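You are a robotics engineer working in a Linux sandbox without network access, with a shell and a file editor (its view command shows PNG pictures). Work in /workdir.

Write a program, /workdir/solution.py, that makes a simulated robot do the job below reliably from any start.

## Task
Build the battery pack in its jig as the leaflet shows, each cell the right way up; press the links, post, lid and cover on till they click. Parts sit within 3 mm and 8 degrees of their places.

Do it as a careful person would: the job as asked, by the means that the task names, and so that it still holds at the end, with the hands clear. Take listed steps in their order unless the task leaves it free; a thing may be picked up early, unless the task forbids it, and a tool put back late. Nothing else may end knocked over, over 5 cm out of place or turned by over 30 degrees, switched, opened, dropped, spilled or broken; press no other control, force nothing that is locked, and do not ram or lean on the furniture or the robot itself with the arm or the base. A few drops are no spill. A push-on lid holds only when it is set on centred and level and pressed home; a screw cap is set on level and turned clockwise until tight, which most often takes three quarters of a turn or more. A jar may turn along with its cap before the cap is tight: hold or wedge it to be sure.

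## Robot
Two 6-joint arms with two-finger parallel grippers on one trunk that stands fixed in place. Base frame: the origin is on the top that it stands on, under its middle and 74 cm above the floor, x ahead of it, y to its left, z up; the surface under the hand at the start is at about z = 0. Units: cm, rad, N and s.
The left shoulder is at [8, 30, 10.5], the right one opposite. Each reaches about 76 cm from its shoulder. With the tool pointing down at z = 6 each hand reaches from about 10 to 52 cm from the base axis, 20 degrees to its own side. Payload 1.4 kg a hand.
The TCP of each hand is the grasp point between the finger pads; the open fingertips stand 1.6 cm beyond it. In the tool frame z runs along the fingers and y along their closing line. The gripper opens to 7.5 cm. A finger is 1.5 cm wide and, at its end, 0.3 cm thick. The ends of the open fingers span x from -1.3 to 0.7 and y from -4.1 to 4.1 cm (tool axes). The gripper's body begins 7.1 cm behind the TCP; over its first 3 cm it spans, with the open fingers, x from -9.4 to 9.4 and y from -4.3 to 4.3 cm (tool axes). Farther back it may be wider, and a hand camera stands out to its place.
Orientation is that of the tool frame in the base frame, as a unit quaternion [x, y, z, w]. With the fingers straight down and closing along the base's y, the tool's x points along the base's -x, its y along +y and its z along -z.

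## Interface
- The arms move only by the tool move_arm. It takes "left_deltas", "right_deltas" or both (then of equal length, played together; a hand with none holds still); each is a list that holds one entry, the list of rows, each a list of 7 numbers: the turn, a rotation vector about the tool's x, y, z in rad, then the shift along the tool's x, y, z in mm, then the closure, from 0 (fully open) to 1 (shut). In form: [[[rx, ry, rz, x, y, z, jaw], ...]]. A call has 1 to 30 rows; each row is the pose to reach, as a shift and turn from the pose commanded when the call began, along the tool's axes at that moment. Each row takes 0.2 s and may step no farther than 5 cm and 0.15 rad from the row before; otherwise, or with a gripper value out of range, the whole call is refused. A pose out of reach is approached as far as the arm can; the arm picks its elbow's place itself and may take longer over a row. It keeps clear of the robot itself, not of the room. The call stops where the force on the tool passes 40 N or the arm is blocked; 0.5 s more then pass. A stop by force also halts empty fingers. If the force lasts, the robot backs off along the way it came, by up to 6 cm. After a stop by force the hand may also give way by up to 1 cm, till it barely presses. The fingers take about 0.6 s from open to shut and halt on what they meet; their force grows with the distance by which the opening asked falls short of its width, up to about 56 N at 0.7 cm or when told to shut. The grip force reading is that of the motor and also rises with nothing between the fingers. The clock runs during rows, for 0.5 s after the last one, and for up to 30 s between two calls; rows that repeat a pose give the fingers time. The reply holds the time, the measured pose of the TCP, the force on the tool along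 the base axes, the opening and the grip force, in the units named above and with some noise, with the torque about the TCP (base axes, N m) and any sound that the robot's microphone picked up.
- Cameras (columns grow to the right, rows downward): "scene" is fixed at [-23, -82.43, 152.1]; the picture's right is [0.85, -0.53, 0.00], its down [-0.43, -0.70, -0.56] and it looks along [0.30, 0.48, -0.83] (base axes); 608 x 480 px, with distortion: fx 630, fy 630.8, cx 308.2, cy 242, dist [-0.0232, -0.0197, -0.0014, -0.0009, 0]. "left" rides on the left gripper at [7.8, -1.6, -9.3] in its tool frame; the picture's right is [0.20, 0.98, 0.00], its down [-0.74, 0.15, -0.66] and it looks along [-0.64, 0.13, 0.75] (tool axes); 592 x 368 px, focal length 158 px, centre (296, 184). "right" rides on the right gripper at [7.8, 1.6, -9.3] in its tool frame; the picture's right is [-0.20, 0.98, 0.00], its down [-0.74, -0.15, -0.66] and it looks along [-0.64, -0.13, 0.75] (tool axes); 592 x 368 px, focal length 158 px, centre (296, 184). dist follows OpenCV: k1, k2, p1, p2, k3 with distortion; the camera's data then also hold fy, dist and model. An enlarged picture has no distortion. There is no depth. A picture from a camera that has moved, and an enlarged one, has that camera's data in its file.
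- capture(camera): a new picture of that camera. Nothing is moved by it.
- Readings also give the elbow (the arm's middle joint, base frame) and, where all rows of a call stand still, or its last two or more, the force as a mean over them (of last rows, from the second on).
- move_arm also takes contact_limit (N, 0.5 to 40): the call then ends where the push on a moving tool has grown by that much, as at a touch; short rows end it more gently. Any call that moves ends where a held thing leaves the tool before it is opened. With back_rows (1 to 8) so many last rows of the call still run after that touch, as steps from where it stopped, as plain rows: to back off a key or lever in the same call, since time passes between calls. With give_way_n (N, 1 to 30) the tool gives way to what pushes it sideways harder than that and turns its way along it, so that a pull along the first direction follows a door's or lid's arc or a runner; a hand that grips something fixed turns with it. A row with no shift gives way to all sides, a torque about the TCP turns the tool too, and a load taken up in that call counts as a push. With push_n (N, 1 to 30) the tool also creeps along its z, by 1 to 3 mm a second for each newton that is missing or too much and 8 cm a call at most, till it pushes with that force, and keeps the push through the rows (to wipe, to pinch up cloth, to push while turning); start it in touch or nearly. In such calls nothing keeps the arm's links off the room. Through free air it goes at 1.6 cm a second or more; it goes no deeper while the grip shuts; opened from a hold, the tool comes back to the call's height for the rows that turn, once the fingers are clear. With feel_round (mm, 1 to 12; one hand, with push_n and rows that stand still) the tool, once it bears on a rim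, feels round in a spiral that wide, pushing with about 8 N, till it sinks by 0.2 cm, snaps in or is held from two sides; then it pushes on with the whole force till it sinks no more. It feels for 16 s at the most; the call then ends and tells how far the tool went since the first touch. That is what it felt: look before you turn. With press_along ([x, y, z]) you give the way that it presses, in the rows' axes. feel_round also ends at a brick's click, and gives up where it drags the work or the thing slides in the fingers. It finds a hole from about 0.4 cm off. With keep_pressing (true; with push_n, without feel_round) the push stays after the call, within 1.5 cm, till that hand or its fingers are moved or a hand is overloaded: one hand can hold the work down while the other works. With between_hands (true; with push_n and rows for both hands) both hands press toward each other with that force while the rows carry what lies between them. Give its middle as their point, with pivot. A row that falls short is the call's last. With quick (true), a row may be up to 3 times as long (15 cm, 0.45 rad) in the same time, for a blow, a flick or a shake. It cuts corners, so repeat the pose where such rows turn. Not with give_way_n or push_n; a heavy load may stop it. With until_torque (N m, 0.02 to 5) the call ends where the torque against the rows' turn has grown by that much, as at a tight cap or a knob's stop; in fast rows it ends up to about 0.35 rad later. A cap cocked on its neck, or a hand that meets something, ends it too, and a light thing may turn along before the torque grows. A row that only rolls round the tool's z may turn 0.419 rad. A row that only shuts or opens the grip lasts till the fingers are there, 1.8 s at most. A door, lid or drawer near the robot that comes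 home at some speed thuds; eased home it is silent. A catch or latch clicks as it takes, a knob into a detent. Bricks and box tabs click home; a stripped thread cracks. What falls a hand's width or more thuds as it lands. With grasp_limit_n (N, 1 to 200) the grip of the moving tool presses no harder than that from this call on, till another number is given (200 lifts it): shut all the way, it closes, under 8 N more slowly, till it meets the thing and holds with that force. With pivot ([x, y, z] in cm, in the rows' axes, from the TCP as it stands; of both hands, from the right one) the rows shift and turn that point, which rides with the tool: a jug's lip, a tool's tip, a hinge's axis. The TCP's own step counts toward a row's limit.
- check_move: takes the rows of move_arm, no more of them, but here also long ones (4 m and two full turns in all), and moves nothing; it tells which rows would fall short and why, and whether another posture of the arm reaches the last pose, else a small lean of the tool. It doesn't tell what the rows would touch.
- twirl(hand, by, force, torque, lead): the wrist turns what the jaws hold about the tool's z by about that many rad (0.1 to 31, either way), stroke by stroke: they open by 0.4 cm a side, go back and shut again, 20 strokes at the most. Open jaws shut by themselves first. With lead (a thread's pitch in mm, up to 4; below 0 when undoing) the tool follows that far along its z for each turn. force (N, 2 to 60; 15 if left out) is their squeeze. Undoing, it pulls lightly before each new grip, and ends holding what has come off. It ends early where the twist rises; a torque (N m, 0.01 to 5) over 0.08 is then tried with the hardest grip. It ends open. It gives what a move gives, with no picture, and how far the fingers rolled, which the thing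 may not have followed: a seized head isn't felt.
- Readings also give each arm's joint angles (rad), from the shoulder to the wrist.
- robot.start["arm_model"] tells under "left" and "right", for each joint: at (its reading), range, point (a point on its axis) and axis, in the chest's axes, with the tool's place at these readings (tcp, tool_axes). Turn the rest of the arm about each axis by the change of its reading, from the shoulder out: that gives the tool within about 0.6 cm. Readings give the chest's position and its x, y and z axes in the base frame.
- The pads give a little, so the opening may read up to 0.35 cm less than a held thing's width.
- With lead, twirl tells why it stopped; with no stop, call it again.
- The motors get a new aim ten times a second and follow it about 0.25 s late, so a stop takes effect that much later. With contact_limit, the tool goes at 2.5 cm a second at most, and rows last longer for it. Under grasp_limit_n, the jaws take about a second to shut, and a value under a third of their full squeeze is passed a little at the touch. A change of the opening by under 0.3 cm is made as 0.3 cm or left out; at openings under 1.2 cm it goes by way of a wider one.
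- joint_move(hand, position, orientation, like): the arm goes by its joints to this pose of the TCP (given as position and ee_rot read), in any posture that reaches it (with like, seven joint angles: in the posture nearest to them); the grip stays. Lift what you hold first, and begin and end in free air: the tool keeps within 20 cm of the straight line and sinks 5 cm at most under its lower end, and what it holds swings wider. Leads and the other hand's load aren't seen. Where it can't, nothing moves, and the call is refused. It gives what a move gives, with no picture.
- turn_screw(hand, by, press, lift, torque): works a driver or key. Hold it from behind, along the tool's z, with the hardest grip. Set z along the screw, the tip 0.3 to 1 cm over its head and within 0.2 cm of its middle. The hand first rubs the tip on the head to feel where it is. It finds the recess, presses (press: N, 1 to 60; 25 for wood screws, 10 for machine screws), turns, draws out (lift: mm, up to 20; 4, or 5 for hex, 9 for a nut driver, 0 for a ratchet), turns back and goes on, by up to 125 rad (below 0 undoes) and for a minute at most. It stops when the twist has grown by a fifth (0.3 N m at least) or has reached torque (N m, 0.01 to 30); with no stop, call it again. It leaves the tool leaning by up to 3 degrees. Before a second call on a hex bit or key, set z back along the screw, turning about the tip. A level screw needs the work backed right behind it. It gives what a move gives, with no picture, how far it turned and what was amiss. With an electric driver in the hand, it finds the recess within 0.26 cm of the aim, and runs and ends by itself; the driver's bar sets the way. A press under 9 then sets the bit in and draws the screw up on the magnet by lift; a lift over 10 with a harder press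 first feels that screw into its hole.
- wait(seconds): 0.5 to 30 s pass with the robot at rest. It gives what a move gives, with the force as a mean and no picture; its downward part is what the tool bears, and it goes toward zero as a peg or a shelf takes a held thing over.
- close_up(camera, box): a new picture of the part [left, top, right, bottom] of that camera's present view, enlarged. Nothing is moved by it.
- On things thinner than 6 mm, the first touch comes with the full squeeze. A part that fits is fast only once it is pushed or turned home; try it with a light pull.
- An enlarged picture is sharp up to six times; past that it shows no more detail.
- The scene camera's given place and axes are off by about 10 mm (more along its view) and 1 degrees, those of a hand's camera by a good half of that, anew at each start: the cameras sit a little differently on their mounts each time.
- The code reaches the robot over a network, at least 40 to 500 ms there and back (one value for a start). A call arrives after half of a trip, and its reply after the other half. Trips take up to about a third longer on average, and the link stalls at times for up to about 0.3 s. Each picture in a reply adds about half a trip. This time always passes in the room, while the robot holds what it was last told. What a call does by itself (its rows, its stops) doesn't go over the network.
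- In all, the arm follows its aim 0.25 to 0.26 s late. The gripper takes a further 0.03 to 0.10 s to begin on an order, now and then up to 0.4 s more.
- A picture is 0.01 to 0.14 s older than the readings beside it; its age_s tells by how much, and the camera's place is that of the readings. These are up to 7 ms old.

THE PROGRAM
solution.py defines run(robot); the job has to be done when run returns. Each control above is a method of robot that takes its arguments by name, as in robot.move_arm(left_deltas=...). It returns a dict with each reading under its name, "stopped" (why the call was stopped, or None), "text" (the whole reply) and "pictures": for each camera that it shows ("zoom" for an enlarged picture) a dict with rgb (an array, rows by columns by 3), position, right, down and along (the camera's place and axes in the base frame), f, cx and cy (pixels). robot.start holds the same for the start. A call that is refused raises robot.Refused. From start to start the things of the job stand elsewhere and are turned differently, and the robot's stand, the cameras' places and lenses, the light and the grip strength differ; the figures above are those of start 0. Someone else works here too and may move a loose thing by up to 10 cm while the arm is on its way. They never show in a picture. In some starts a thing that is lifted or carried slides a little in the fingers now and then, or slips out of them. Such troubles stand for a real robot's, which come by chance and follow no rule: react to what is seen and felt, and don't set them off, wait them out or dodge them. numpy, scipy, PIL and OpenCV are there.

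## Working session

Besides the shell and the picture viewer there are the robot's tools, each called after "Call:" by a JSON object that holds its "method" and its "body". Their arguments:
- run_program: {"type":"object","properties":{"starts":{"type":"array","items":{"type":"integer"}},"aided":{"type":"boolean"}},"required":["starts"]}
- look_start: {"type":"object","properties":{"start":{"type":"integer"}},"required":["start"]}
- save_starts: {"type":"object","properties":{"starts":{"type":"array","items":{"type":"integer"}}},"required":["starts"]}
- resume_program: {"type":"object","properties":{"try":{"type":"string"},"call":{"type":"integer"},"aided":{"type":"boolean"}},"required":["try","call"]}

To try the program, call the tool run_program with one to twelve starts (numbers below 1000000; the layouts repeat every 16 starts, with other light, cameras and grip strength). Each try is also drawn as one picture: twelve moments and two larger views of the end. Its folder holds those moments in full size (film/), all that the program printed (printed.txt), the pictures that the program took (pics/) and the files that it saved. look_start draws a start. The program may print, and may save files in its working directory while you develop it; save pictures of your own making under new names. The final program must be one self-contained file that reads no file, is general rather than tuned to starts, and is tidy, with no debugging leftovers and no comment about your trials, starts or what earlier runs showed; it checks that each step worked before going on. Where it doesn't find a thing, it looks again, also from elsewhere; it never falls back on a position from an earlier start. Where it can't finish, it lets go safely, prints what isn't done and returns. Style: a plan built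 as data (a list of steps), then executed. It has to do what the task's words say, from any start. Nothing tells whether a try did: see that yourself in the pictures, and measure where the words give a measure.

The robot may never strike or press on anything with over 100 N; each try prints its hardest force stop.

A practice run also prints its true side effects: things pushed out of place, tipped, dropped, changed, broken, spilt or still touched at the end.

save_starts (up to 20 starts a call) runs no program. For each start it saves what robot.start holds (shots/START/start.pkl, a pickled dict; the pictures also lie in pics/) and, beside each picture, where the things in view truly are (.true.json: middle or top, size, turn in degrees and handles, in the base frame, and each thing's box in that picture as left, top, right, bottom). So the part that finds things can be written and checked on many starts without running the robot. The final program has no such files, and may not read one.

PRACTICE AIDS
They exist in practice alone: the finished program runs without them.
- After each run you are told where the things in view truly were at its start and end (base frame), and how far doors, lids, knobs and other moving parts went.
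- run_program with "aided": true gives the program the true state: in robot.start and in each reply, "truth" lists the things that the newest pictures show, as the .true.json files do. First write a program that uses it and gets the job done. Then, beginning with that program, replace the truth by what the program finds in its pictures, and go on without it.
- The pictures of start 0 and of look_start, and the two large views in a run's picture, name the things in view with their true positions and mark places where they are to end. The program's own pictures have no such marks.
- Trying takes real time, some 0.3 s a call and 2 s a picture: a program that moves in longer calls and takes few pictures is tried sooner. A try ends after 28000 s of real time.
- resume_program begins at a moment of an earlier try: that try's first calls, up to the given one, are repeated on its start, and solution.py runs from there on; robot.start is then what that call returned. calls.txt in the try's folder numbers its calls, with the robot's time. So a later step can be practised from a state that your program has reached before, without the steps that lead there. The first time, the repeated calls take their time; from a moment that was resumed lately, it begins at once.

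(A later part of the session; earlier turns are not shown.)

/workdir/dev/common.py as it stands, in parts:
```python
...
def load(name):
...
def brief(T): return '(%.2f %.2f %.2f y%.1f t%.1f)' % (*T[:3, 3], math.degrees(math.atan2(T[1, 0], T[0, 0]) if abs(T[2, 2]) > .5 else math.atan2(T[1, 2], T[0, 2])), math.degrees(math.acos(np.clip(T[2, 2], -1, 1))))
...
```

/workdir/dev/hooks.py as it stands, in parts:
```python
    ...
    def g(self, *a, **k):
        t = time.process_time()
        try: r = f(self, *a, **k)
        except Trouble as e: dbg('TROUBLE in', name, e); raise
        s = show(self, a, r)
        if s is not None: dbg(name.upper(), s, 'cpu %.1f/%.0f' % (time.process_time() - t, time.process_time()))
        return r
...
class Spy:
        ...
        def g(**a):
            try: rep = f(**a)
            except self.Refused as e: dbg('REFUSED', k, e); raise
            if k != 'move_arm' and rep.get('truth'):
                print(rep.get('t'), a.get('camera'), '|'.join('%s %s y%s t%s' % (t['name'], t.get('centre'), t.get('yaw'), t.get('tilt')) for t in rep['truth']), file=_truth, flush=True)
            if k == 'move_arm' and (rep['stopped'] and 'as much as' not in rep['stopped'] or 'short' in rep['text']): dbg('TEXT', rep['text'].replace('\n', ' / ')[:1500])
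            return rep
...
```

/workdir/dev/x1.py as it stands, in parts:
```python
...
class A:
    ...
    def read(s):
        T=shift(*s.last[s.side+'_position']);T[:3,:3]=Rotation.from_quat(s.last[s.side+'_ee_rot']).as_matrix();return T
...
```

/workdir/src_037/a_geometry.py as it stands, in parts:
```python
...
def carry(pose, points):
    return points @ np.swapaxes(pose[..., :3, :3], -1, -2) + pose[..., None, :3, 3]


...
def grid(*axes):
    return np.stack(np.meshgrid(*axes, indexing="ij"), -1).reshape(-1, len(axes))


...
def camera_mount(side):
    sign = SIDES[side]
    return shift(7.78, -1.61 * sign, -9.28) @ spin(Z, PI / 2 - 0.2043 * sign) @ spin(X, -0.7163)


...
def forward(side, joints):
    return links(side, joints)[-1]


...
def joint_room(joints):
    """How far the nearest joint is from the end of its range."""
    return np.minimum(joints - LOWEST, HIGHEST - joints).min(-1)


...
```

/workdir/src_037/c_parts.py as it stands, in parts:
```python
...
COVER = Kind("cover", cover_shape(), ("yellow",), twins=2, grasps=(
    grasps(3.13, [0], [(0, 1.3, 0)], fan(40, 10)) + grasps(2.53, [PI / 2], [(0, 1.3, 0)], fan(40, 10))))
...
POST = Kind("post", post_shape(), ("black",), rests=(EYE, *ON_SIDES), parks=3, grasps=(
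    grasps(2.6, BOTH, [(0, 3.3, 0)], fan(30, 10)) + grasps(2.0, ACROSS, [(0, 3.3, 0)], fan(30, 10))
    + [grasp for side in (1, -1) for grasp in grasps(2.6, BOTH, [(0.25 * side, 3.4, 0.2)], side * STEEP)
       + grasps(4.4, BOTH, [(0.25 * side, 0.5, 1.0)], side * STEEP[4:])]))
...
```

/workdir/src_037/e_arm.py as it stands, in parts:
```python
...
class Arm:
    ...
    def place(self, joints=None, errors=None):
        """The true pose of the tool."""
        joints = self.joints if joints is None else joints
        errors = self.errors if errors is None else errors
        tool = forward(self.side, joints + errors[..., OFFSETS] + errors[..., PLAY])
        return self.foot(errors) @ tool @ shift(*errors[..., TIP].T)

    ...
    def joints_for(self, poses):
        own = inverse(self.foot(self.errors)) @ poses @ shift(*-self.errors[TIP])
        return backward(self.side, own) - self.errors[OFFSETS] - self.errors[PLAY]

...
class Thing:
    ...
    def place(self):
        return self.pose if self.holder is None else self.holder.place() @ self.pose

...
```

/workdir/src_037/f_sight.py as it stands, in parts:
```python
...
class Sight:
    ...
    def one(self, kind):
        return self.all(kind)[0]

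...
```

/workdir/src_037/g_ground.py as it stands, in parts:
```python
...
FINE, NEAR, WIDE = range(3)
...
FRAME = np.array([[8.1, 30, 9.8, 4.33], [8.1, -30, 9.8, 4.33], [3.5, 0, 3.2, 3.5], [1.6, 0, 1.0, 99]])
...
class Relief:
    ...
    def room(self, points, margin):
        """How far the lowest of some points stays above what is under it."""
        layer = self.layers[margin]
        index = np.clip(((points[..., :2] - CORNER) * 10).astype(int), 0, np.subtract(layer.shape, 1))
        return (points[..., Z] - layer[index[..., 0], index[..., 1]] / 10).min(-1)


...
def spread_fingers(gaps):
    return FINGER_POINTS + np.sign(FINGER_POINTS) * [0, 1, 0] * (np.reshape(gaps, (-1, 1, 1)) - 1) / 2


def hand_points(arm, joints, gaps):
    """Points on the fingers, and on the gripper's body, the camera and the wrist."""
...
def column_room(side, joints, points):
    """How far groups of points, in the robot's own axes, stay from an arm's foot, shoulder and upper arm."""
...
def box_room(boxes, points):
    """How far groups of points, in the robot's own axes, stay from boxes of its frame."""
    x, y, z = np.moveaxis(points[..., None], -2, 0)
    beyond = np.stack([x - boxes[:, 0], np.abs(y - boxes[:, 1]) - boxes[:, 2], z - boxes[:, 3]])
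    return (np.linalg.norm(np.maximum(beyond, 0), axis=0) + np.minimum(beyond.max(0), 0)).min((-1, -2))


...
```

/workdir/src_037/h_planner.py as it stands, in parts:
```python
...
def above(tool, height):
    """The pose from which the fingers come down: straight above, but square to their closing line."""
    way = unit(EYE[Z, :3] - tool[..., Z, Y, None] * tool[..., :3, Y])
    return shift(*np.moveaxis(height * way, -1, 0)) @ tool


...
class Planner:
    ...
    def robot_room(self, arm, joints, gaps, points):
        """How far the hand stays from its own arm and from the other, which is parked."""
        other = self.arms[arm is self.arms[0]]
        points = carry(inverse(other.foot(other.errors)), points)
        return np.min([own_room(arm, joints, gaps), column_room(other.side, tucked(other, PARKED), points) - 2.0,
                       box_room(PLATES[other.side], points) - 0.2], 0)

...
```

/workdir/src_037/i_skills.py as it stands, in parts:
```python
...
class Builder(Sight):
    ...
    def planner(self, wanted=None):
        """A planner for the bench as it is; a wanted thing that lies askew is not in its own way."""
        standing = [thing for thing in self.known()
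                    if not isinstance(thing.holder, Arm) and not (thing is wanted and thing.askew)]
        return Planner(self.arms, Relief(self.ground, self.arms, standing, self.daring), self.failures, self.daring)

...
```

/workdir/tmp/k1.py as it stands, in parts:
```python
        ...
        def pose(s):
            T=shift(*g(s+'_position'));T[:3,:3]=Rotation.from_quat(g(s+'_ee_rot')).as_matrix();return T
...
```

```bash
cd /workdir; grep -h "NEXT_MOVE.* post \|NONE\|TEXT\|TROUBLE" runs/03{3_start65,4_start81,5_start97,5_start113,6_start129}/out.txt | cut -c1-170; echo; grep -h "NEXT_MOVE.* cover \|NONE\|TEXT\|TROUBLE" runs/03{3_start67,4_start83,5_start99,6_start115}/out.txt | cut -c1-170; cat > tmp/t5.py <<'E'
exec(open('/workdir/dev/common.py').read())
def rows(pl,kind,pose,opening,arm,grasps=None):
    grasps=grasps or kind.grasps
    tw=kind.twins
    tools=(pose@tw[:,None]@np.array([g.pose for g in grasps])).reshape(-1,4,4)
    gaps=np.tile([g.width+opening for g in grasps],len(tw))
    some=(np.abs(tools[:,Z,Y])<.48)&(tools[:,Z,Z]<-.3)
    tools,gaps=tools[some],gaps[some]
    j=arm.joints_for(np.stack([tools,above(tools,3)]));room=joint_room(j).min(0)
    ok=room>.07;tools,j,room,gaps=tools[ok],j[:,ok],room[ok],gaps[ok]
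    if not len(tools): return
    f,b=hand_points(arm,j[0],gaps);pts=np.concatenate([f,b],1)
    u,bd=pl.relief.room(f,FINE),pl.relief.room(b,NEAR)
    aside=np.min([pl.robot_room(arm,e,gaps,pts) for e in j],0)
    own=forward(arm.side,j[0]);fin=carry(own,spread_fingers(gaps))
    body=carry(own, np.r_[grid(np.linspace(-9.4, -0.2, 5), np.linspace(-4.8, 4.8, 5), [-7.1, -9, -12]),carry(camera_mount(arm.side), grid([-1.6, 0, 1.6], [-2, 0, 2], [-0.2, 0.6]))])
    col=column_room(arm.side,j[0],np.concatenate([fin,body],1))-.5;bf=box_room(FRAME,fin)-1.6;bb=box_room(FRAME,body)-2
    sc=np.minimum(aside,np.minimum(u+.1,bd-.8)*10)
    for k in np.argsort(-sc)[:4]:
        print('  ',arm.side,'gap %.1f aside %.2f (col %.2f fing %.2f body %.2f) room %.2f under %.2f body %.2f'%(gaps[k],aside[k],col[k],bf[k],bb[k],room[k],u[k],bd[k]),own[k,:3,3],'z',own[k,:3,2],'y',own[k,:3,1])
for r,st,kind in (('035_start97',15,POST),('036_start129',15,POST),('035_start99',17,COVER),('036_start115',17,COVER)):
    w=load('runs/%s/state_%02d.pkl'%(r,st));pl=w.planner();t=w.one(kind);print(r,brief(t.place()))
    for op in (1.5,.9):
        for a in w.arms: rows(pl,kind,t.place(),op,a)
E
python3 tmp/t5.py
```

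```text
NEXT_MOVE left post (9.88 -15.58 1.00 y-167.3 t90.0) w2.6 tool [  6.74 -16.29   2.24] tilt 10  drop 0.00 final False cpu 9.4/139
TEXT t: 928.6 / left_position: [6.89, -14.09, 3.03] / left_ee_rot: [-0.1, 0.99, 0.023, -0.097] / left_ft_force: [-0.1, 2.2, 3.5] / left_torque: [-0.15, -0.02, 0.06] / lef
TEXT t: 929.5 / left_position: [6.89, -14.09, 3.03] / left_ee_rot: [-0.1, 0.99, 0.023, -0.097] / left_ft_force: [0.6, 2.3, 4.4] / left_torque: [-0.18, -0.06, -0.01] / lef
NEXT_MOVE left post (9.79 -15.56 1.00 y-167.4 t90.0) w2.6 tool [  6.81 -16.22   2.2 ] tilt 20  drop 0.00 final False cpu 7.5/148
TEXT t: 964.5 / left_position: [7.56, -13.73, 3.12] / left_ee_rot: [0.979, 0.104, -0.172, -0.018] / left_ft_force: [-0.8, 3.4, 1.8] / left_torque: [-0.07, -0.02, -0.01] /
TEXT t: 965.4 / left_position: [7.56, -13.73, 3.12] / left_ee_rot: [0.979, 0.104, -0.172, -0.018] / left_ft_force: [-0.2, 3.3, 2.4] / left_torque: [-0.05, -0.04, 0.02] / 
TEXT t: 966.3 / left_position: [7.56, -13.74, 3.12] / left_ee_rot: [0.979, 0.104, -0.172, -0.018] / left_ft_force: [0.0, 3.4, 2.4] / left_torque: [-0.07, -0.05, -0.02] / 
TEXT t: 967.2 / left_position: [7.56, -13.74, 3.12] / left_ee_rot: [0.979, 0.104, -0.172, -0.018] / left_ft_force: [0.1, 3.8, 1.6] / left_torque: [-0.08, -0.03, 0.01] / l
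NEXT_MOVE left post (9.83 -15.59 1.00 y-168.0 t89.9) w4.4 tool [  9.51 -15.65   2.24] tilt 10  drop 0.00 final False cpu 6.9/157
NEXT_MOVE left post (9.94 -15.45 3.84 y-167.2 t89.3) w4.4 tool [ 13.67 -14.5    2.16] tilt 10 (13.20 -14.50 1.01 y-0.0 t90.0) drop 0.00 final False cpu 8.2/168
NEXT_MOVE right post (13.20 -14.50 1.01 y-0.0 t90.0) w2.6 tool [ 17.1  -14.5    2.13] tilt 30  drop 0.00 final False cpu 0.1/169
NEXT_MOVE right post (13.16 -14.74 3.78 y-1.2 t92.5) w2.6 tool [27.58  5.68  8.83] tilt 63 (27.42 7.06 4.95 y-79.5 t0.2) drop 0.00 final True cpu 0.0/171
NEXT_MOVE right post (27.14 7.43 6.13 y-80.4 t11.5) w2.6 tool [27.58  6.01  9.26] tilt 51 (27.42 7.07 4.95 y-79.4 t0.2) drop 0.00 final True cpu 0.0/174
TEXT t: 543.9 / left_position: [24.49, 41.55, 17.26] / left_ee_rot: [-0.276, 0.961, 0.003, 0.001] / left_ft_force: [-0.1, -0.1, -0.2] / left_torque: [0.0, 0.01, 0.0] / le
NEXT_MOVE left post (9.58 -17.17 1.00 y-165.6 t89.9) w2.6 tool [  6.45 -17.97   2.24] tilt 10  drop 0.00 final False cpu 9.8/201
NEXT_MOVE left post (9.41 -17.17 1.00 y-165.7 t89.9) w2.6 tool [  6.45 -17.92   2.2 ] tilt 20  drop 0.00 final False cpu 7.5/212
TEXT t: 1140.7 / left_position: [7.59, -13.89, 3.5] / left_ee_rot: [0.979, 0.103, -0.174, -0.014] / left_ft_force: [0.3, 1.9, 3.1] / left_torque: [-0.05, 0.0, 0.0] / left
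TEXT t: 1141.7 / left_position: [7.58, -13.89, 3.49] / left_ee_rot: [0.979, 0.103, -0.174, -0.014] / left_ft_force: [0.4, 2.5, 3.0] / left_torque: [-0.05, -0.05, -0.04] /
TEXT t: 1142.8 / left_position: [7.58, -13.89, 3.48] / left_ee_rot: [0.979, 0.103, -0.174, -0.014] / left_ft_force: [-0.4, 3.4, 2.9] / left_torque: [-0.1, -0.04, -0.03] /
TEXT t: 1143.8 / left_position: [7.58, -13.88, 3.48] / left_ee_rot: [0.979, 0.103, -0.174, -0.014] / left_ft_force: [0.6, 3.1, 3.9] / left_torque: [-0.06, -0.01, -0.02] /
TEXT t: 1144.8 / left_position: [7.58, -13.88, 3.47] / left_ee_rot: [0.979, 0.103, -0.174, -0.014] / left_ft_force: [0.9, 0.7, 3.5] / left_torque: [-0.11, -0.03, 0.0] / l
NEXT_MOVE left post (9.43 -17.20 1.00 y-166.3 t89.8) w4.4 tool [  9.11 -17.27   2.24] tilt 10  drop 0.00 final False cpu 8.0/223
NEXT_MOVE left post (9.85 -17.33 4.66 y-165.6 t89.5) w4.4 tool [21.36 14.48  2.25] tilt 10 (21.80 14.50 1.01 y180.0 t90.0) drop 0.00 final False cpu 11.6/238
NEXT_MOVE right post (21.80 14.50 1.01 y180.0 t90.0) w2.6 tool [17.9  14.5   2.13] tilt 30  drop 0.00 final False cpu 0.0/239
TEXT t: 1234.5 / left_position: [24.81, 41.46, 17.02] / left_ee_rot: [-0.271, 0.962, 0.001, 0.004] / left_ft_force: [0.0, 0.5, -0.7] / left_torque: [0.02, -0.01, 0.03] / 
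TEXT t: 1235.5 / left_position: [24.8, 41.46, 17.02] / left_ee_rot: [-0.271, 0.962, 0.001, 0.004] / left_ft_force: [-0.1, 0.2, -1.3] / left_torque: [-0.01, -0.04, -0.03] 
NEXT_MOVE right post (21.73 14.52 1.00 y-179.8 t90.0) w2.6 tool [17.83 14.51  2.11] tilt 30  drop 0.00 final False cpu 0.0/242
TEXT t: 1246.1 / left_position: [24.81, 41.45, 17.01] / left_ee_rot: [-0.271, 0.962, -0.001, 0.004] / left_ft_force: [-0.9, -1.1, 0.3] / left_torque: [0.0, 0.0, 0.04] / l
TEXT t: 1247.1 / left_position: [24.81, 41.45, 17.01] / left_ee_rot: [-0.271, 0.962, -0.001, 0.004] / left_ft_force: [-0.8, 0.0, -1.2] / left_torque: [0.01, 0.02, 0.02] /
NEXT_MOVE left post (21.73 14.53 0.99 y-179.8 t90.0) w2.6 tool [18.15 14.51  2.22] tilt 10  drop 0.00 final False cpu 11.2/257
NEXT_MOVE left post (21.86 14.45 4.03 y179.9 t90.4) w2.6 tool [ 18.82 -16.34   2.44] tilt 11 (20.65 -19.49 1.01 y120.0 t90.0) drop 0.00 final False cpu 8.4/269
NEXT_MOVE right post (20.65 -19.49 1.01 y120.0 t90.0) w2.6 tool [ 18.7  -16.12   2.13] tilt 30  drop 0.00 final False cpu 0.1/269
NEXT_MOVE right post (20.80 -19.36 3.98 y119.4 t88.6) w2.6 tool [26.62  5.11  8.8 ] tilt 59 (26.43 6.03 4.97 y-78.0 t0.1) drop 0.00 final True cpu 0.0/272
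NEXT_MOVE right post (10.30 -16.21 1.01 y-164.4 t90.0) w4.4 tool [  9.98 -16.3    2.25] tilt 10  drop 0.00 final False cpu 8.8/158
NEXT_MOVE NONE cpu 15.9/176
NEXT_MOVE NONE cpu 18.6/195
NEXT_MOVE right post (10.23 -16.36 1.01 y-164.7 t89.9) w4.4 tool [  9.92 -16.45   2.24] tilt 10  drop 0.00 final False cpu 6.4/204
NEXT_MOVE right post (10.18 -16.33 3.99 y-165.1 t90.3) w4.4 tool [18.5  -2.8   2.18] tilt 10 (18.35 -2.51 1.01 y-60.0 t90.0) drop 0.00 final False cpu 6.9/213
NEXT_MOVE right post (18.35 -2.51 1.01 y-60.0 t90.0) w2.6 tool [20.3  -5.88  2.13] tilt 30  drop 0.00 final False cpu 0.0/214
NEXT_MOVE right post (18.24 -2.34 4.12 y-61.4 t90.1) w2.6 tool [26.75  6.34  8.8 ] tilt 60 (26.55 7.30 4.87 y-76.8 t0.1) drop 0.00 final True cpu 0.0/216
NEXT_MOVE right post (26.56 7.23 6.51 y-77.1 t1.0) w2.6 tool [26.75  6.34  8.8 ] tilt 60 (26.55 7.30 4.87 y-76.8 t0.1) drop 0.00 final True cpu 0.0/218
NEXT_MOVE right post (10.20 -16.14 1.01 y-163.9 t90.0) w4.4 tool [  9.89 -16.23   2.25] tilt 10  drop 0.00 final False cpu 6.9/144
NEXT_MOVE NONE cpu 14.8/162
NEXT_MOVE NONE cpu 13.1/175
NEXT_MOVE right post (10.26 -16.39 1.01 y-164.3 t89.9) w4.4 tool [  9.78 -16.52   2.26] tilt 0  drop 0.00 final False cpu 8.5/186
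NEXT_MOVE right post (10.14 -16.11 4.08 y-163.9 t90.1) w4.4 tool [ 12.96 -11.63   2.53] tilt 0 (12.51 -11.35 1.01 y-30.0 t90.0) drop 0.00 final False cpu 7.0/196
NEXT_MOVE right post (12.51 -11.35 1.01 y-30.0 t90.0) w2.6 tool [ 15.89 -13.3    2.13] tilt 30  drop 0.00 final False cpu 0.0/197
NEXT_MOVE right post (12.49 -11.51 3.98 y-30.1 t89.3) w2.6 tool [26.54  6.44  8.79] tilt 59 (26.29 7.49 4.87 y-76.5 t0.1) drop 0.00 final True cpu 0.0/201
NEXT_MOVE right post (26.16 7.40 6.33 y-76.7 t1.4) w2.6 tool [26.54  6.44  8.79] tilt 59 (26.29 7.49 4.87 y-76.5 t0.1) drop 0.00 final True cpu 0.0/202
NEXT_MOVE right post (26.34 7.47 6.57 y-76.3 t0.2) w2.6 tool [26.54  6.44  8.79] tilt 59 (26.29 7.49 4.87 y-76.5 t0.1) drop 0.00 final True cpu 8.8/212
NEXT_MOVE right post (10.22 -16.20 1.00 y-164.9 t90.0) w4.4 tool [  9.9  -16.28   2.24] tilt 10  drop 0.00 final False cpu 12.1/159
NEXT_MOVE NONE cpu 22.5/184
NEXT_MOVE NONE cpu 21.7/206
NEXT_MOVE right post (10.28 -16.26 1.01 y-165.1 t89.9) w4.4 tool [  9.8  -16.38   2.26] tilt 0  drop 0.00 final False cpu 11.5/221
NEXT_MOVE right post (10.24 -16.12 3.96 y-165.5 t89.9) w4.4 tool [18.58 -2.93  2.32] tilt 0 (18.35 -2.51 1.01 y-60.0 t90.0) drop 0.00 final False cpu 11.5/236
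NEXT_MOVE right post (18.35 -2.51 1.01 y-60.0 t90.0) w2.6 tool [20.3  -5.88  2.13] tilt 30  drop 0.00 final False cpu 0.0/237
NEXT_MOVE right post (18.41 -2.35 4.16 y-59.9 t91.3) w2.6 tool [26.98  6.22  8.75] tilt 61 (26.76 7.21 4.84 y-77.4 t0.1) drop 0.00 final True cpu 0.0/241

NEXT_MOVE left cover (5.05 -8.27 0.00 y118.0 t0.0) w2.5 tool [ 5.49 -8.04  2.17] tilt 30  drop 0.00 final False cpu 0.1/141
NEXT_MOVE left cover (5.05 -8.33 2.95 y-62.3 t0.5) w2.5 tool [25.52  7.23  9.77] tilt 30 (25.93 7.30 7.62 y-79.9 t0.2) drop 0.00 final True cpu 0.0/142
NEXT_MOVE left cover (4.78 -8.32 0.00 y118.3 t0.0) w2.5 tool [ 5.22 -8.08  2.17] tilt 30  drop 0.00 final False cpu 0.1/172
NEXT_MOVE left cover (4.71 -8.53 3.01 y-61.5 t0.4) w2.5 tool [24.95  7.28  9.67] tilt 30 (25.52 7.37 7.59 y-79.6 t0.2) drop 0.00 final True cpu 0.0/175
TEXT t: 861.4 / left_position: [24.36, 41.54, 16.92] / left_ee_rot: [-0.273, 0.962, 0.001, 0.002] / left_ft_force: [0.6, -0.5, -0.1] / left_torque: [0.01, 0.03, -0.04] / 
TEXT t: 862.4 / left_position: [24.36, 41.54, 16.92] / left_ee_rot: [-0.273, 0.962, 0.001, 0.002] / left_ft_force: [0.1, 0.2, -0.6] / left_torque: [-0.01, -0.02, 0.0] / l
TEXT t: 863.4 / left_position: [24.36, 41.54, 16.93] / left_ee_rot: [-0.273, 0.962, 0.001, 0.002] / left_ft_force: [-0.3, -0.1, 0.3] / left_torque: [0.02, 0.02, 0.03] / l
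TEXT t: 864.5 / left_position: [24.36, 41.54, 16.93] / left_ee_rot: [-0.273, 0.962, 0.001, 0.002] / left_ft_force: [1.2, 0.5, 0.3] / left_torque: [-0.01, -0.01, 0.0] / le
TEXT t: 865.5 / left_position: [24.36, 41.54, 16.93] / left_ee_rot: [-0.273, 0.962, 0.001, 0.002] / left_ft_force: [0.3, 0.6, 0.2] / left_torque: [-0.01, 0.03, 0.04] / le
TEXT t: 870.5 / left_position: [24.4, 41.61, 16.9] / left_ee_rot: [-0.273, 0.962, 0.001, 0.003] / left_ft_force: [-0.2, 0.6, 0.8] / left_torque: [-0.05, 0.05, 0.04] / lef
NEXT_MOVE left cover (2.90 -7.30 0.00 y119.0 t0.0) w2.5 tool [ 3.34 -7.06  2.17] tilt 30  drop 0.00 final False cpu 0.0/171
NEXT_MOVE left cover (2.79 -7.13 0.00 y118.8 t0.1) w2.5 tool [ 3.36 -6.82  2.07] tilt 40  drop 0.00 final False cpu 0.1/173
NEXT_MOVE left cover (2.97 -6.99 3.16 y-61.1 t0.6) w2.5 tool [23.16  8.56  9.6 ] tilt 40 (23.64 8.65 7.54 y-79.2 t0.3) drop 0.00 final True cpu 0.0/175
TEXT t: 642.5 / left_position: [24.72, 41.52, 17.01] / left_ee_rot: [-0.274, 0.962, -0.001, 0.0] / left_ft_force: [0.6, 0.1, 0.6] / left_torque: [0.0, 0.02, 0.02] / left_
TEXT t: 643.3 / left_position: [24.72, 41.52, 17.01] / left_ee_rot: [-0.274, 0.962, -0.001, 0.0] / left_ft_force: [1.6, -0.1, -0.2] / left_torque: [-0.02, -0.01, -0.01] /
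TEXT t: 644.1 / left_position: [24.72, 41.52, 17.01] / left_ee_rot: [-0.274, 0.962, -0.001, 0.0] / left_ft_force: [0.0, 0.1, 0.2] / left_torque: [0.0, 0.0, -0.02] / left_
TEXT t: 644.9 / left_position: [24.72, 41.52, 17.01] / left_ee_rot: [-0.274, 0.962, -0.001, 0.0] / left_ft_force: [0.5, -0.2, 0.8] / left_torque: [0.03, 0.0, -0.02] / lef
TEXT t: 645.6 / left_position: [24.72, 41.52, 17.01] / left_ee_rot: [-0.274, 0.962, -0.001, 0.0] / left_ft_force: [0.4, -0.1, -0.2] / left_torque: [0.01, 0.05, -0.04] / l
TEXT t: 649.6 / left_position: [24.74, 41.49, 17.01] / left_ee_rot: [-0.273, 0.962, -0.001, -0.001] / left_ft_force: [-2.0, -0.2, -0.9] / left_torque: [-0.01, -0.01, -0.0
NEXT_MOVE left cover (5.20 -7.92 0.00 y118.4 t0.0) w2.5 tool [ 5.76 -7.61  2.07] tilt 40  drop 0.00 final False cpu 0.1/141
NEXT_MOVE left cover (5.09 -8.03 3.06 y-61.5 t0.3) w2.5 tool [25.23  7.65  9.64] tilt 40 (25.89 7.76 7.63 y-79.3 t0.2) drop 0.00 final True cpu 0.0/144
035_start97 (10.30 -16.21 1.01 y-164.4 t90.0)
   left gap 5.9 aside 0.01 (col 21.69 fing 1.32 body 3.78) room 0.16 under 0.66 body 6.56 [ 10.027 -13.922   2.723] z [-0.01   0.051 -0.999] y [-0.206  0.977  0.052]
   left gap 5.9 aside -0.08 (col 21.79 fing 1.76 body 4.90) room 0.19 under 0.57 body 6.71 [ 10.066 -13.956   2.704] z [-0.184  0.016 -0.983] y [-0.206  0.977  0.055]
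   left gap 5.9 aside -0.15 (col 21.26 fing 1.63 body 5.53) room 0.19 under 0.50 body 4.90 [ 10.119 -14.023   2.692] z [-0.352 -0.018 -0.936] y [-0.204  0.977  0.058]
   left gap 5.9 aside -0.16 (col 19.91 fing 1.39 body 5.86) room 0.13 under 0.39 body 3.14 [ 10.433 -13.79    2.542] z [-0.642 -0.085 -0.762] y [ 0.202 -0.977 -0.062]
   right gap 5.9 aside 0.13 (col 3.60 fing 0.14 body 4.39) room 0.40 under 0.57 body 6.71 [  9.26  -15.599   2.405] z [-0.181 -0.039 -0.983] y [-0.293  0.956  0.016]
   right gap 5.9 aside 0.08 (col 2.81 fing 0.08 body 3.84) room 0.40 under 0.66 body 6.56 [  9.131 -15.635   2.412] z [-0.01  -0.002 -1.   ] y [-0.293  0.956  0.001]
   right gap 5.9 aside 0.05 (col 4.52 fing 0.07 body 4.98) room 0.35 under 0.50 body 4.90 [  9.396 -15.556   2.38 ] z [-0.346 -0.074 -0.935] y [-0.291  0.956  0.032]
   right gap 5.9 aside -0.00 (col 5.50 fing 0.01 body 5.59) room 0.29 under 0.45 body 2.88 [  9.532 -15.509   2.336] z [-0.5   -0.108 -0.859] y [-0.286  0.957  0.046]
   left gap 5.3 aside 0.11 (col 21.79 fing 1.91 body 4.90) room 0.19 under 0.57 body 6.71 [ 10.066 -13.956   2.704] z [-0.184  0.016 -0.983] y [-0.206  0.977  0.055]
   left gap 5.3 aside 0.10 (col 21.26 fing 1.87 body 5.53) room 0.19 under 0.50 body 4.90 [ 10.119 -14.023   2.692] z [-0.352 -0.018 -0.936] y [-0.204  0.977  0.058]
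   left gap 5.3 aside 0.08 (col 20.53 fing 1.68 body 6.16) room 0.18 under 0.45 body 2.88 [ 10.188 -14.118   2.683] z [-0.508 -0.052 -0.859] y [-0.203  0.977  0.06 ]
   left gap 5.3 aside 0.08 (col 19.58 fing 1.50 body 6.75) room 0.14 under 0.43 body 0.81 [ 10.272 -14.236   2.673] z [-0.649 -0.084 -0.756] y [-0.2    0.978  0.063]
   right gap 5.3 aside 0.28 (col 3.81 fing 0.31 body 4.39) room 0.40 under 0.57 body 6.71 [  9.26  -15.599   2.405] z [-0.181 -0.039 -0.983] y [-0.293  0.956  0.016]
   right gap 5.3 aside 0.21 (col 4.70 fing 0.24 body 4.98) room 0.35 under 0.50 body 4.90 [  9.396 -15.556   2.38 ] z [-0.346 -0.074 -0.935] y [-0.291  0.956  0.032]
   right gap 5.3 aside 0.17 (col 5.67 fing 0.20 body 5.59) room 0.29 under 0.45 body 2.88 [  9.532 -15.509   2.336] z [-0.5   -0.108 -0.859] y [-0.286  0.957  0.046]
   right gap 5.3 aside 0.17 (col 3.03 fing 0.17 body 3.84) room 0.40 under 0.66 body 6.56 [  9.131 -15.635   2.412] z [-0.01  -0.002 -1.   ] y [-0.293  0.956  0.001]
036_start129 (10.22 -16.20 1.00 y-164.9 t90.0)
   left gap 5.9 aside -0.08 (col 21.62 fing 1.32 body 4.01) room 0.16 under 0.65 body 6.55 [ 10.083 -14.229   2.953] z [-0.01   0.043 -0.999] y [-0.211  0.977  0.045]
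   left gap 5.9 aside -0.14 (col 21.73 fing 1.59 body 5.09) room 0.18 under 0.56 body 6.70 [ 10.136 -14.256   2.923] z [-0.184  0.01  -0.983] y [-0.21   0.976  0.049]
   left gap 5.9 aside -0.20 (col 21.21 fing 1.42 body 5.70) room 0.19 under 0.49 body 4.90 [ 10.199 -14.317   2.899] z [-0.351 -0.024 -0.936] y [-0.208  0.977  0.053]
   left gap 5.9 aside -0.21 (col 19.86 fing 1.34 body 6.07) room 0.12 under 0.38 body 3.14 [ 10.538 -14.016   2.735] z [-0.642 -0.09  -0.762] y [ 0.205 -0.977 -0.057]
   right gap 5.9 aside 0.03 (col 3.50 fing 0.05 body 4.39) room 0.39 under 0.56 body 6.70 [  9.224 -15.7     2.433] z [-0.179 -0.041 -0.983] y [-0.293  0.956  0.014]
   right gap 5.9 aside 0.00 (col 2.70 fing 0.00 body 3.86) room 0.40 under 0.65 body 6.55 [  9.099 -15.735   2.45 ] z [-0.008 -0.004 -1.   ] y [-0.293  0.956 -0.002]
   right gap 5.9 aside -0.05 (col 4.41 fing -0.04 body 4.96) room 0.34 under 0.49 body 4.90 [  9.355 -15.657   2.399] z [-0.344 -0.076 -0.936] y [-0.291  0.956  0.029]
   right gap 5.9 aside -0.11 (col 5.40 fing -0.09 body 5.55) room 0.28 under 0.44 body 2.88 [  9.488 -15.611   2.346] z [-0.499 -0.11  -0.859] y [-0.286  0.957  0.044]
   left gap 5.3 aside 0.02 (col 21.73 fing 1.77 body 5.09) room 0.18 under 0.56 body 6.70 [ 10.136 -14.256   2.923] z [-0.184  0.01  -0.983] y [-0.21   0.976  0.049]
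   left gap 5.3 aside 0.02 (col 21.21 fing 1.64 body 5.70) room 0.19 under 0.49 body 4.90 [ 10.199 -14.317   2.899] z [-0.351 -0.024 -0.936] y [-0.208  0.977  0.053]
   left gap 5.3 aside 0.00 (col 20.47 fing 1.45 body 6.30) room 0.17 under 0.44 body 2.88 [ 10.276 -14.406   2.876] z [-0.507 -0.058 -0.86 ] y [-0.206  0.977  0.056]
   left gap 5.3 aside -0.00 (col 19.51 fing 1.28 body 6.87) room 0.13 under 0.42 body 0.81 [ 10.366 -14.519   2.852] z [-0.647 -0.089 -0.757] y [-0.203  0.977  0.059]
   right gap 5.3 aside 0.18 (col 3.70 fing 0.20 body 4.39) room 0.39 under 0.56 body 6.70 [  9.224 -15.7     2.433] z [-0.179 -0.041 -0.983] y [-0.293  0.956  0.014]
   right gap 5.3 aside 0.11 (col 4.60 fing 0.13 body 4.96) room 0.34 under 0.49 body 4.90 [  9.355 -15.657   2.399] z [-0.344 -0.076 -0.936] y [-0.291  0.956  0.029]
   right gap 5.3 aside 0.08 (col 2.92 fing 0.08 body 3.86) room 0.40 under 0.65 body 6.55 [  9.099 -15.735   2.45 ] z [-0.008 -0.004 -1.   ] y [-0.293  0.956 -0.002]
   right gap 5.3 aside 0.06 (col 5.56 fing 0.09 body 5.55) room 0.28 under 0.44 body 2.88 [  9.488 -15.611   2.346] z [-0.499 -0.11  -0.859] y [-0.286  0.957  0.044]
035_start99 (2.90 -7.30 0.00 y119.0 t0.0)
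   left gap 4.0 aside 1.95 (col 22.59 fing 1.95 body 3.75) room 0.23 under 0.49 body 2.92 [ 6.055 -9.169  2.76 ] z [-0.452 -0.261 -0.853] y [-0.511  0.859  0.008]
   left gap 4.0 aside 2.04 (col 22.87 fing 2.04 body 4.32) room 0.28 under 0.47 body 0.85 [ 6.234 -9.057  2.63 ] z [-0.576 -0.323 -0.751] y [-0.505  0.863  0.017]
   left gap 4.6 aside -0.80 (col 17.72 fing 2.00 body -0.73) room 0.10 under 0.61 body -11.99 [ 5.032 -9.327  2.536] z [-0.097  0.118 -0.988] y [ 0.854  0.52  -0.022]
   left gap 4.6 aside -2.20 (col 21.05 fing 3.34 body -2.13) room 0.22 under 0.70 body -13.10 [ 4.935 -9.26   2.666] z [-0.019 -0.036 -0.999] y [ 0.854  0.52  -0.035]
   right gap 4.0 aside 0.74 (col 12.50 fing 0.74 body 3.42) room 0.29 under 0.49 body 2.92 [ 5.602 -7.647  2.631] z [-0.479 -0.175 -0.86 ] y [-0.442  0.895  0.064]
   right gap 4.0 aside 0.76 (col 13.28 fing 0.76 body 3.08) room 0.19 under 0.47 body 0.85 [ 5.762 -7.604  2.462] z [-0.602 -0.24  -0.762] y [-0.437  0.897  0.063]
   right gap 4.6 aside -2.18 (col 3.93 fing 2.62 body -2.18) room 0.15 under 0.42 body 3.18 [ 5.295 -8.476  2.95 ] z [-0.329  0.603 -0.726] y [-0.882 -0.471  0.008]
   right gap 4.6 aside -1.60 (col 4.00 fing 2.42 body -1.60) room 0.28 under 0.46 body -12.68 [ 5.163 -8.317  2.938] z [-0.271  0.481 -0.834] y [-0.883 -0.469  0.016]
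   left gap 3.4 aside 2.21 (col 22.59 fing 2.21 body 3.75) room 0.23 under 0.49 body 2.92 [ 6.055 -9.169  2.76 ] z [-0.452 -0.261 -0.853] y [-0.511  0.859  0.008]
   left gap 3.4 aside 2.29 (col 22.87 fing 2.29 body 4.32) room 0.28 under 0.47 body 0.85 [ 6.234 -9.057  2.63 ] z [-0.576 -0.323 -0.751] y [-0.505  0.863  0.017]
   left gap 4.0 aside -0.80 (col 17.72 fing 2.06 body -0.73) room 0.10 under 0.61 body -11.99 [ 5.032 -9.327  2.536] z [-0.097  0.118 -0.988] y [ 0.854  0.52  -0.022]
   left gap 4.0 aside -2.20 (col 21.05 fing 3.45 body -2.13) room 0.22 under 0.70 body -13.10 [ 4.935 -9.26   2.666] z [-0.019 -0.036 -0.999] y [ 0.854  0.52  -0.035]
   right gap 3.4 aside 1.02 (col 12.73 fing 1.02 body 3.42) room 0.29 under 0.49 body 2.92 [ 5.602 -7.647  2.631] z [-0.479 -0.175 -0.86 ] y [-0.442  0.895  0.064]
   right gap 3.4 aside 1.05 (col 13.32 fing 1.05 body 3.08) room 0.19 under 0.47 body 0.85 [ 5.762 -7.604  2.462] z [-0.602 -0.24  -0.762] y [-0.437  0.897  0.063]
   right gap 4.0 aside -2.18 (col 3.93 fing 2.53 body -2.18) room 0.15 under 0.42 body 3.18 [ 5.295 -8.476  2.95 ] z [-0.329  0.603 -0.726] y [-0.882 -0.471  0.008]
   right gap 4.0 aside -1.60 (col 4.00 fing 2.33 body -1.60) room 0.28 under 0.46 body -12.68 [ 5.163 -8.317  2.938] z [-0.271  0.481 -0.834] y [-0.883 -0.469  0.016]
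036_start115 (5.20 -7.92 0.00 y118.4 t0.0)
   left gap 4.0 aside 1.81 (col 22.60 fing 1.81 body 4.47) room 0.31 under 0.47 body 0.85 [ 6.346 -8.598  2.695] z [-0.579 -0.321 -0.75 ] y [-0.498  0.867  0.013]
   left gap 4.6 aside -1.16 (col 17.79 fing 2.22 body -1.11) room 0.11 under 0.61 body -11.99 [ 5.209 -9.024  2.607] z [-0.098  0.116 -0.988] y [ 0.858  0.512 -0.025]
   left gap 4.6 aside -2.60 (col 20.98 fing 3.49 body -2.54) room 0.22 under 0.70 body -13.10 [ 5.112 -8.918  2.727] z [-0.021 -0.039 -0.999] y [ 0.858  0.512 -0.038]
   left gap 4.6 aside -2.95 (col 22.89 fing 3.15 body -2.90) room 0.19 under 0.60 body -14.94 [ 5.008 -8.79   2.816] z [ 0.057 -0.193 -0.98 ] y [ 0.859  0.509 -0.05 ]
   right gap 4.0 aside 0.41 (col 13.68 fing 0.41 body 2.63) room 0.20 under 0.47 body 0.85 [ 5.885 -7.118  2.268] z [-0.602 -0.234 -0.764] y [-0.429  0.901  0.062]
   right gap 4.6 aside -2.26 (col 4.26 fing 2.36 body -2.26) room 0.15 under 0.42 body 3.18 [ 5.285 -8.07   2.961] z [-0.329  0.607 -0.723] y [-0.885 -0.466  0.011]
   right gap 4.6 aside -1.63 (col 4.38 fing 2.17 body -1.63) room 0.28 under 0.46 body -12.67 [ 5.131 -7.894  2.925] z [-0.272  0.485 -0.831] y [-0.886 -0.463  0.02 ]
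   right gap 4.6 aside -0.18 (col 4.31 fing 1.73 body -0.18) room 0.21 under 0.52 body -14.21 [ 4.986 -7.741  2.843] z [-0.207  0.348 -0.914] y [-0.888 -0.459  0.026]
   left gap 3.4 aside 2.09 (col 22.31 fing 2.09 body 3.77) room 0.25 under 0.49 body 2.92 [ 6.182 -8.724  2.815] z [-0.454 -0.261 -0.852] y [-0.503  0.864  0.004]
   left gap 3.4 aside 2.11 (col 22.60 fing 2.11 body 4.47) room 0.31 under 0.47 body 0.85 [ 6.346 -8.598  2.695] z [-0.579 -0.321 -0.75 ] y [-0.498  0.867  0.013]
   left gap 4.0 aside -1.16 (col 17.79 fing 2.27 body -1.11) room 0.11 under 0.61 body -11.99 [ 5.209 -9.024  2.607] z [-0.098  0.116 -0.988] y [ 0.858  0.512 -0.025]
   left gap 4.0 aside -2.60 (col 20.98 fing 3.45 body -2.54) room 0.22 under 0.70 body -13.10 [ 5.112 -8.918  2.727] z [-0.021 -0.039 -0.999] y [ 0.858  0.512 -0.038]
   right gap 3.4 aside 0.64 (col 13.19 fing 0.64 body 2.97) room 0.30 under 0.49 body 2.92 [ 5.715 -7.16   2.467] z [-0.479 -0.169 -0.861] y [-0.434  0.898  0.065]
   right gap 3.4 aside 0.71 (col 13.68 fing 0.71 body 2.63) room 0.20 under 0.47 body 0.85 [ 5.885 -7.118  2.268] z [-0.602 -0.234 -0.764] y [-0.429  0.901  0.062]
   right gap 4.0 aside -2.26 (col 4.26 fing 2.25 body -2.26) room 0.15 under 0.42 body 3.18 [ 5.285 -8.07   2.961] z [-0.329  0.607 -0.723] y [-0.885 -0.466  0.011]
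   right gap 4.0 aside -1.63 (col 4.38 fing 2.04 body -1.63) room 0.28 under 0.46 body -12.67 [ 5.131 -7.894  2.925] z [-0.272  0.485 -0.831] y [-0.886 -0.463  0.02 ]
```

```bash
cd /workdir; grep -n "twins\|OPEN_TO_TAKE\|\.round\b" src/*.py
```

```text
src/c_parts.py:126:    twins: int = 1
src/c_parts.py:131:        self.paint, self.round = self.shape.solids[0].paint, self.twins > 2
src/c_parts.py:132:        self.twins = spin(Z, np.arange(self.twins) * 2 * PI / self.twins)
src/c_parts.py:144:        count = 12 // len(self.twins) if abs(rest[Z, Z]) > 0.5 else 12
src/c_parts.py:151:RACK = Kind("rack", rack_shape(), ("wood",), twins=2)
src/c_parts.py:152:STAND = Kind("sensor stand", stand_shape(), ("wood",), twins=2)
src/c_parts.py:157:COVER = Kind("cover", cover_shape(), ("yellow",), twins=2, grasps=(
src/c_parts.py:159:LINK = Kind("link", link_shape(), ("orange", "wood"), count=4, twins=2, grasps=(
src/c_parts.py:168:CELL = Kind("cell", cell_shape(), ("green", "red"), count=10, rests=CELL_RESTS, twins=12, parks=2, grasps=(
src/c_parts.py:173:SENSOR = Kind("sensor", sensor_shape(), ("white",), rests=(EYE, ON_SIDES[0]), twins=12, grasps=(
src/f_sight.py:36:    steps = offset(first @ kind.twins, second)
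src/f_sight.py:238:        if thing.kind.round:
src/f_sight.py:248:            roll = math.atan2(pose[Z, Y], pose[Z, X]) * thing.kind.round
src/f_sight.py:277:        if best and len(kind.twins) == 1 and (hunch is None or not alike(kind, hunch, best.guess)):
src/h_planner.py:5:OPEN_TO_TAKE, OPEN_TO_LEAVE = 1.5, 0.6
src/h_planner.py:107:    def hold_costs(self, holds, kind, poses, openings=(OPEN_TO_TAKE,), lift=RETREAT):
src/h_planner.py:112:            options = poses[:, None, None] @ kind.twins[:, None] @ np.array([grasp.pose for grasp in chosen])
src/i_skills.py:32:    options = pose @ kind.twins @ grip
src/i_skills.py:123:        opening = grasp.width + OPEN_TO_TAKE
```

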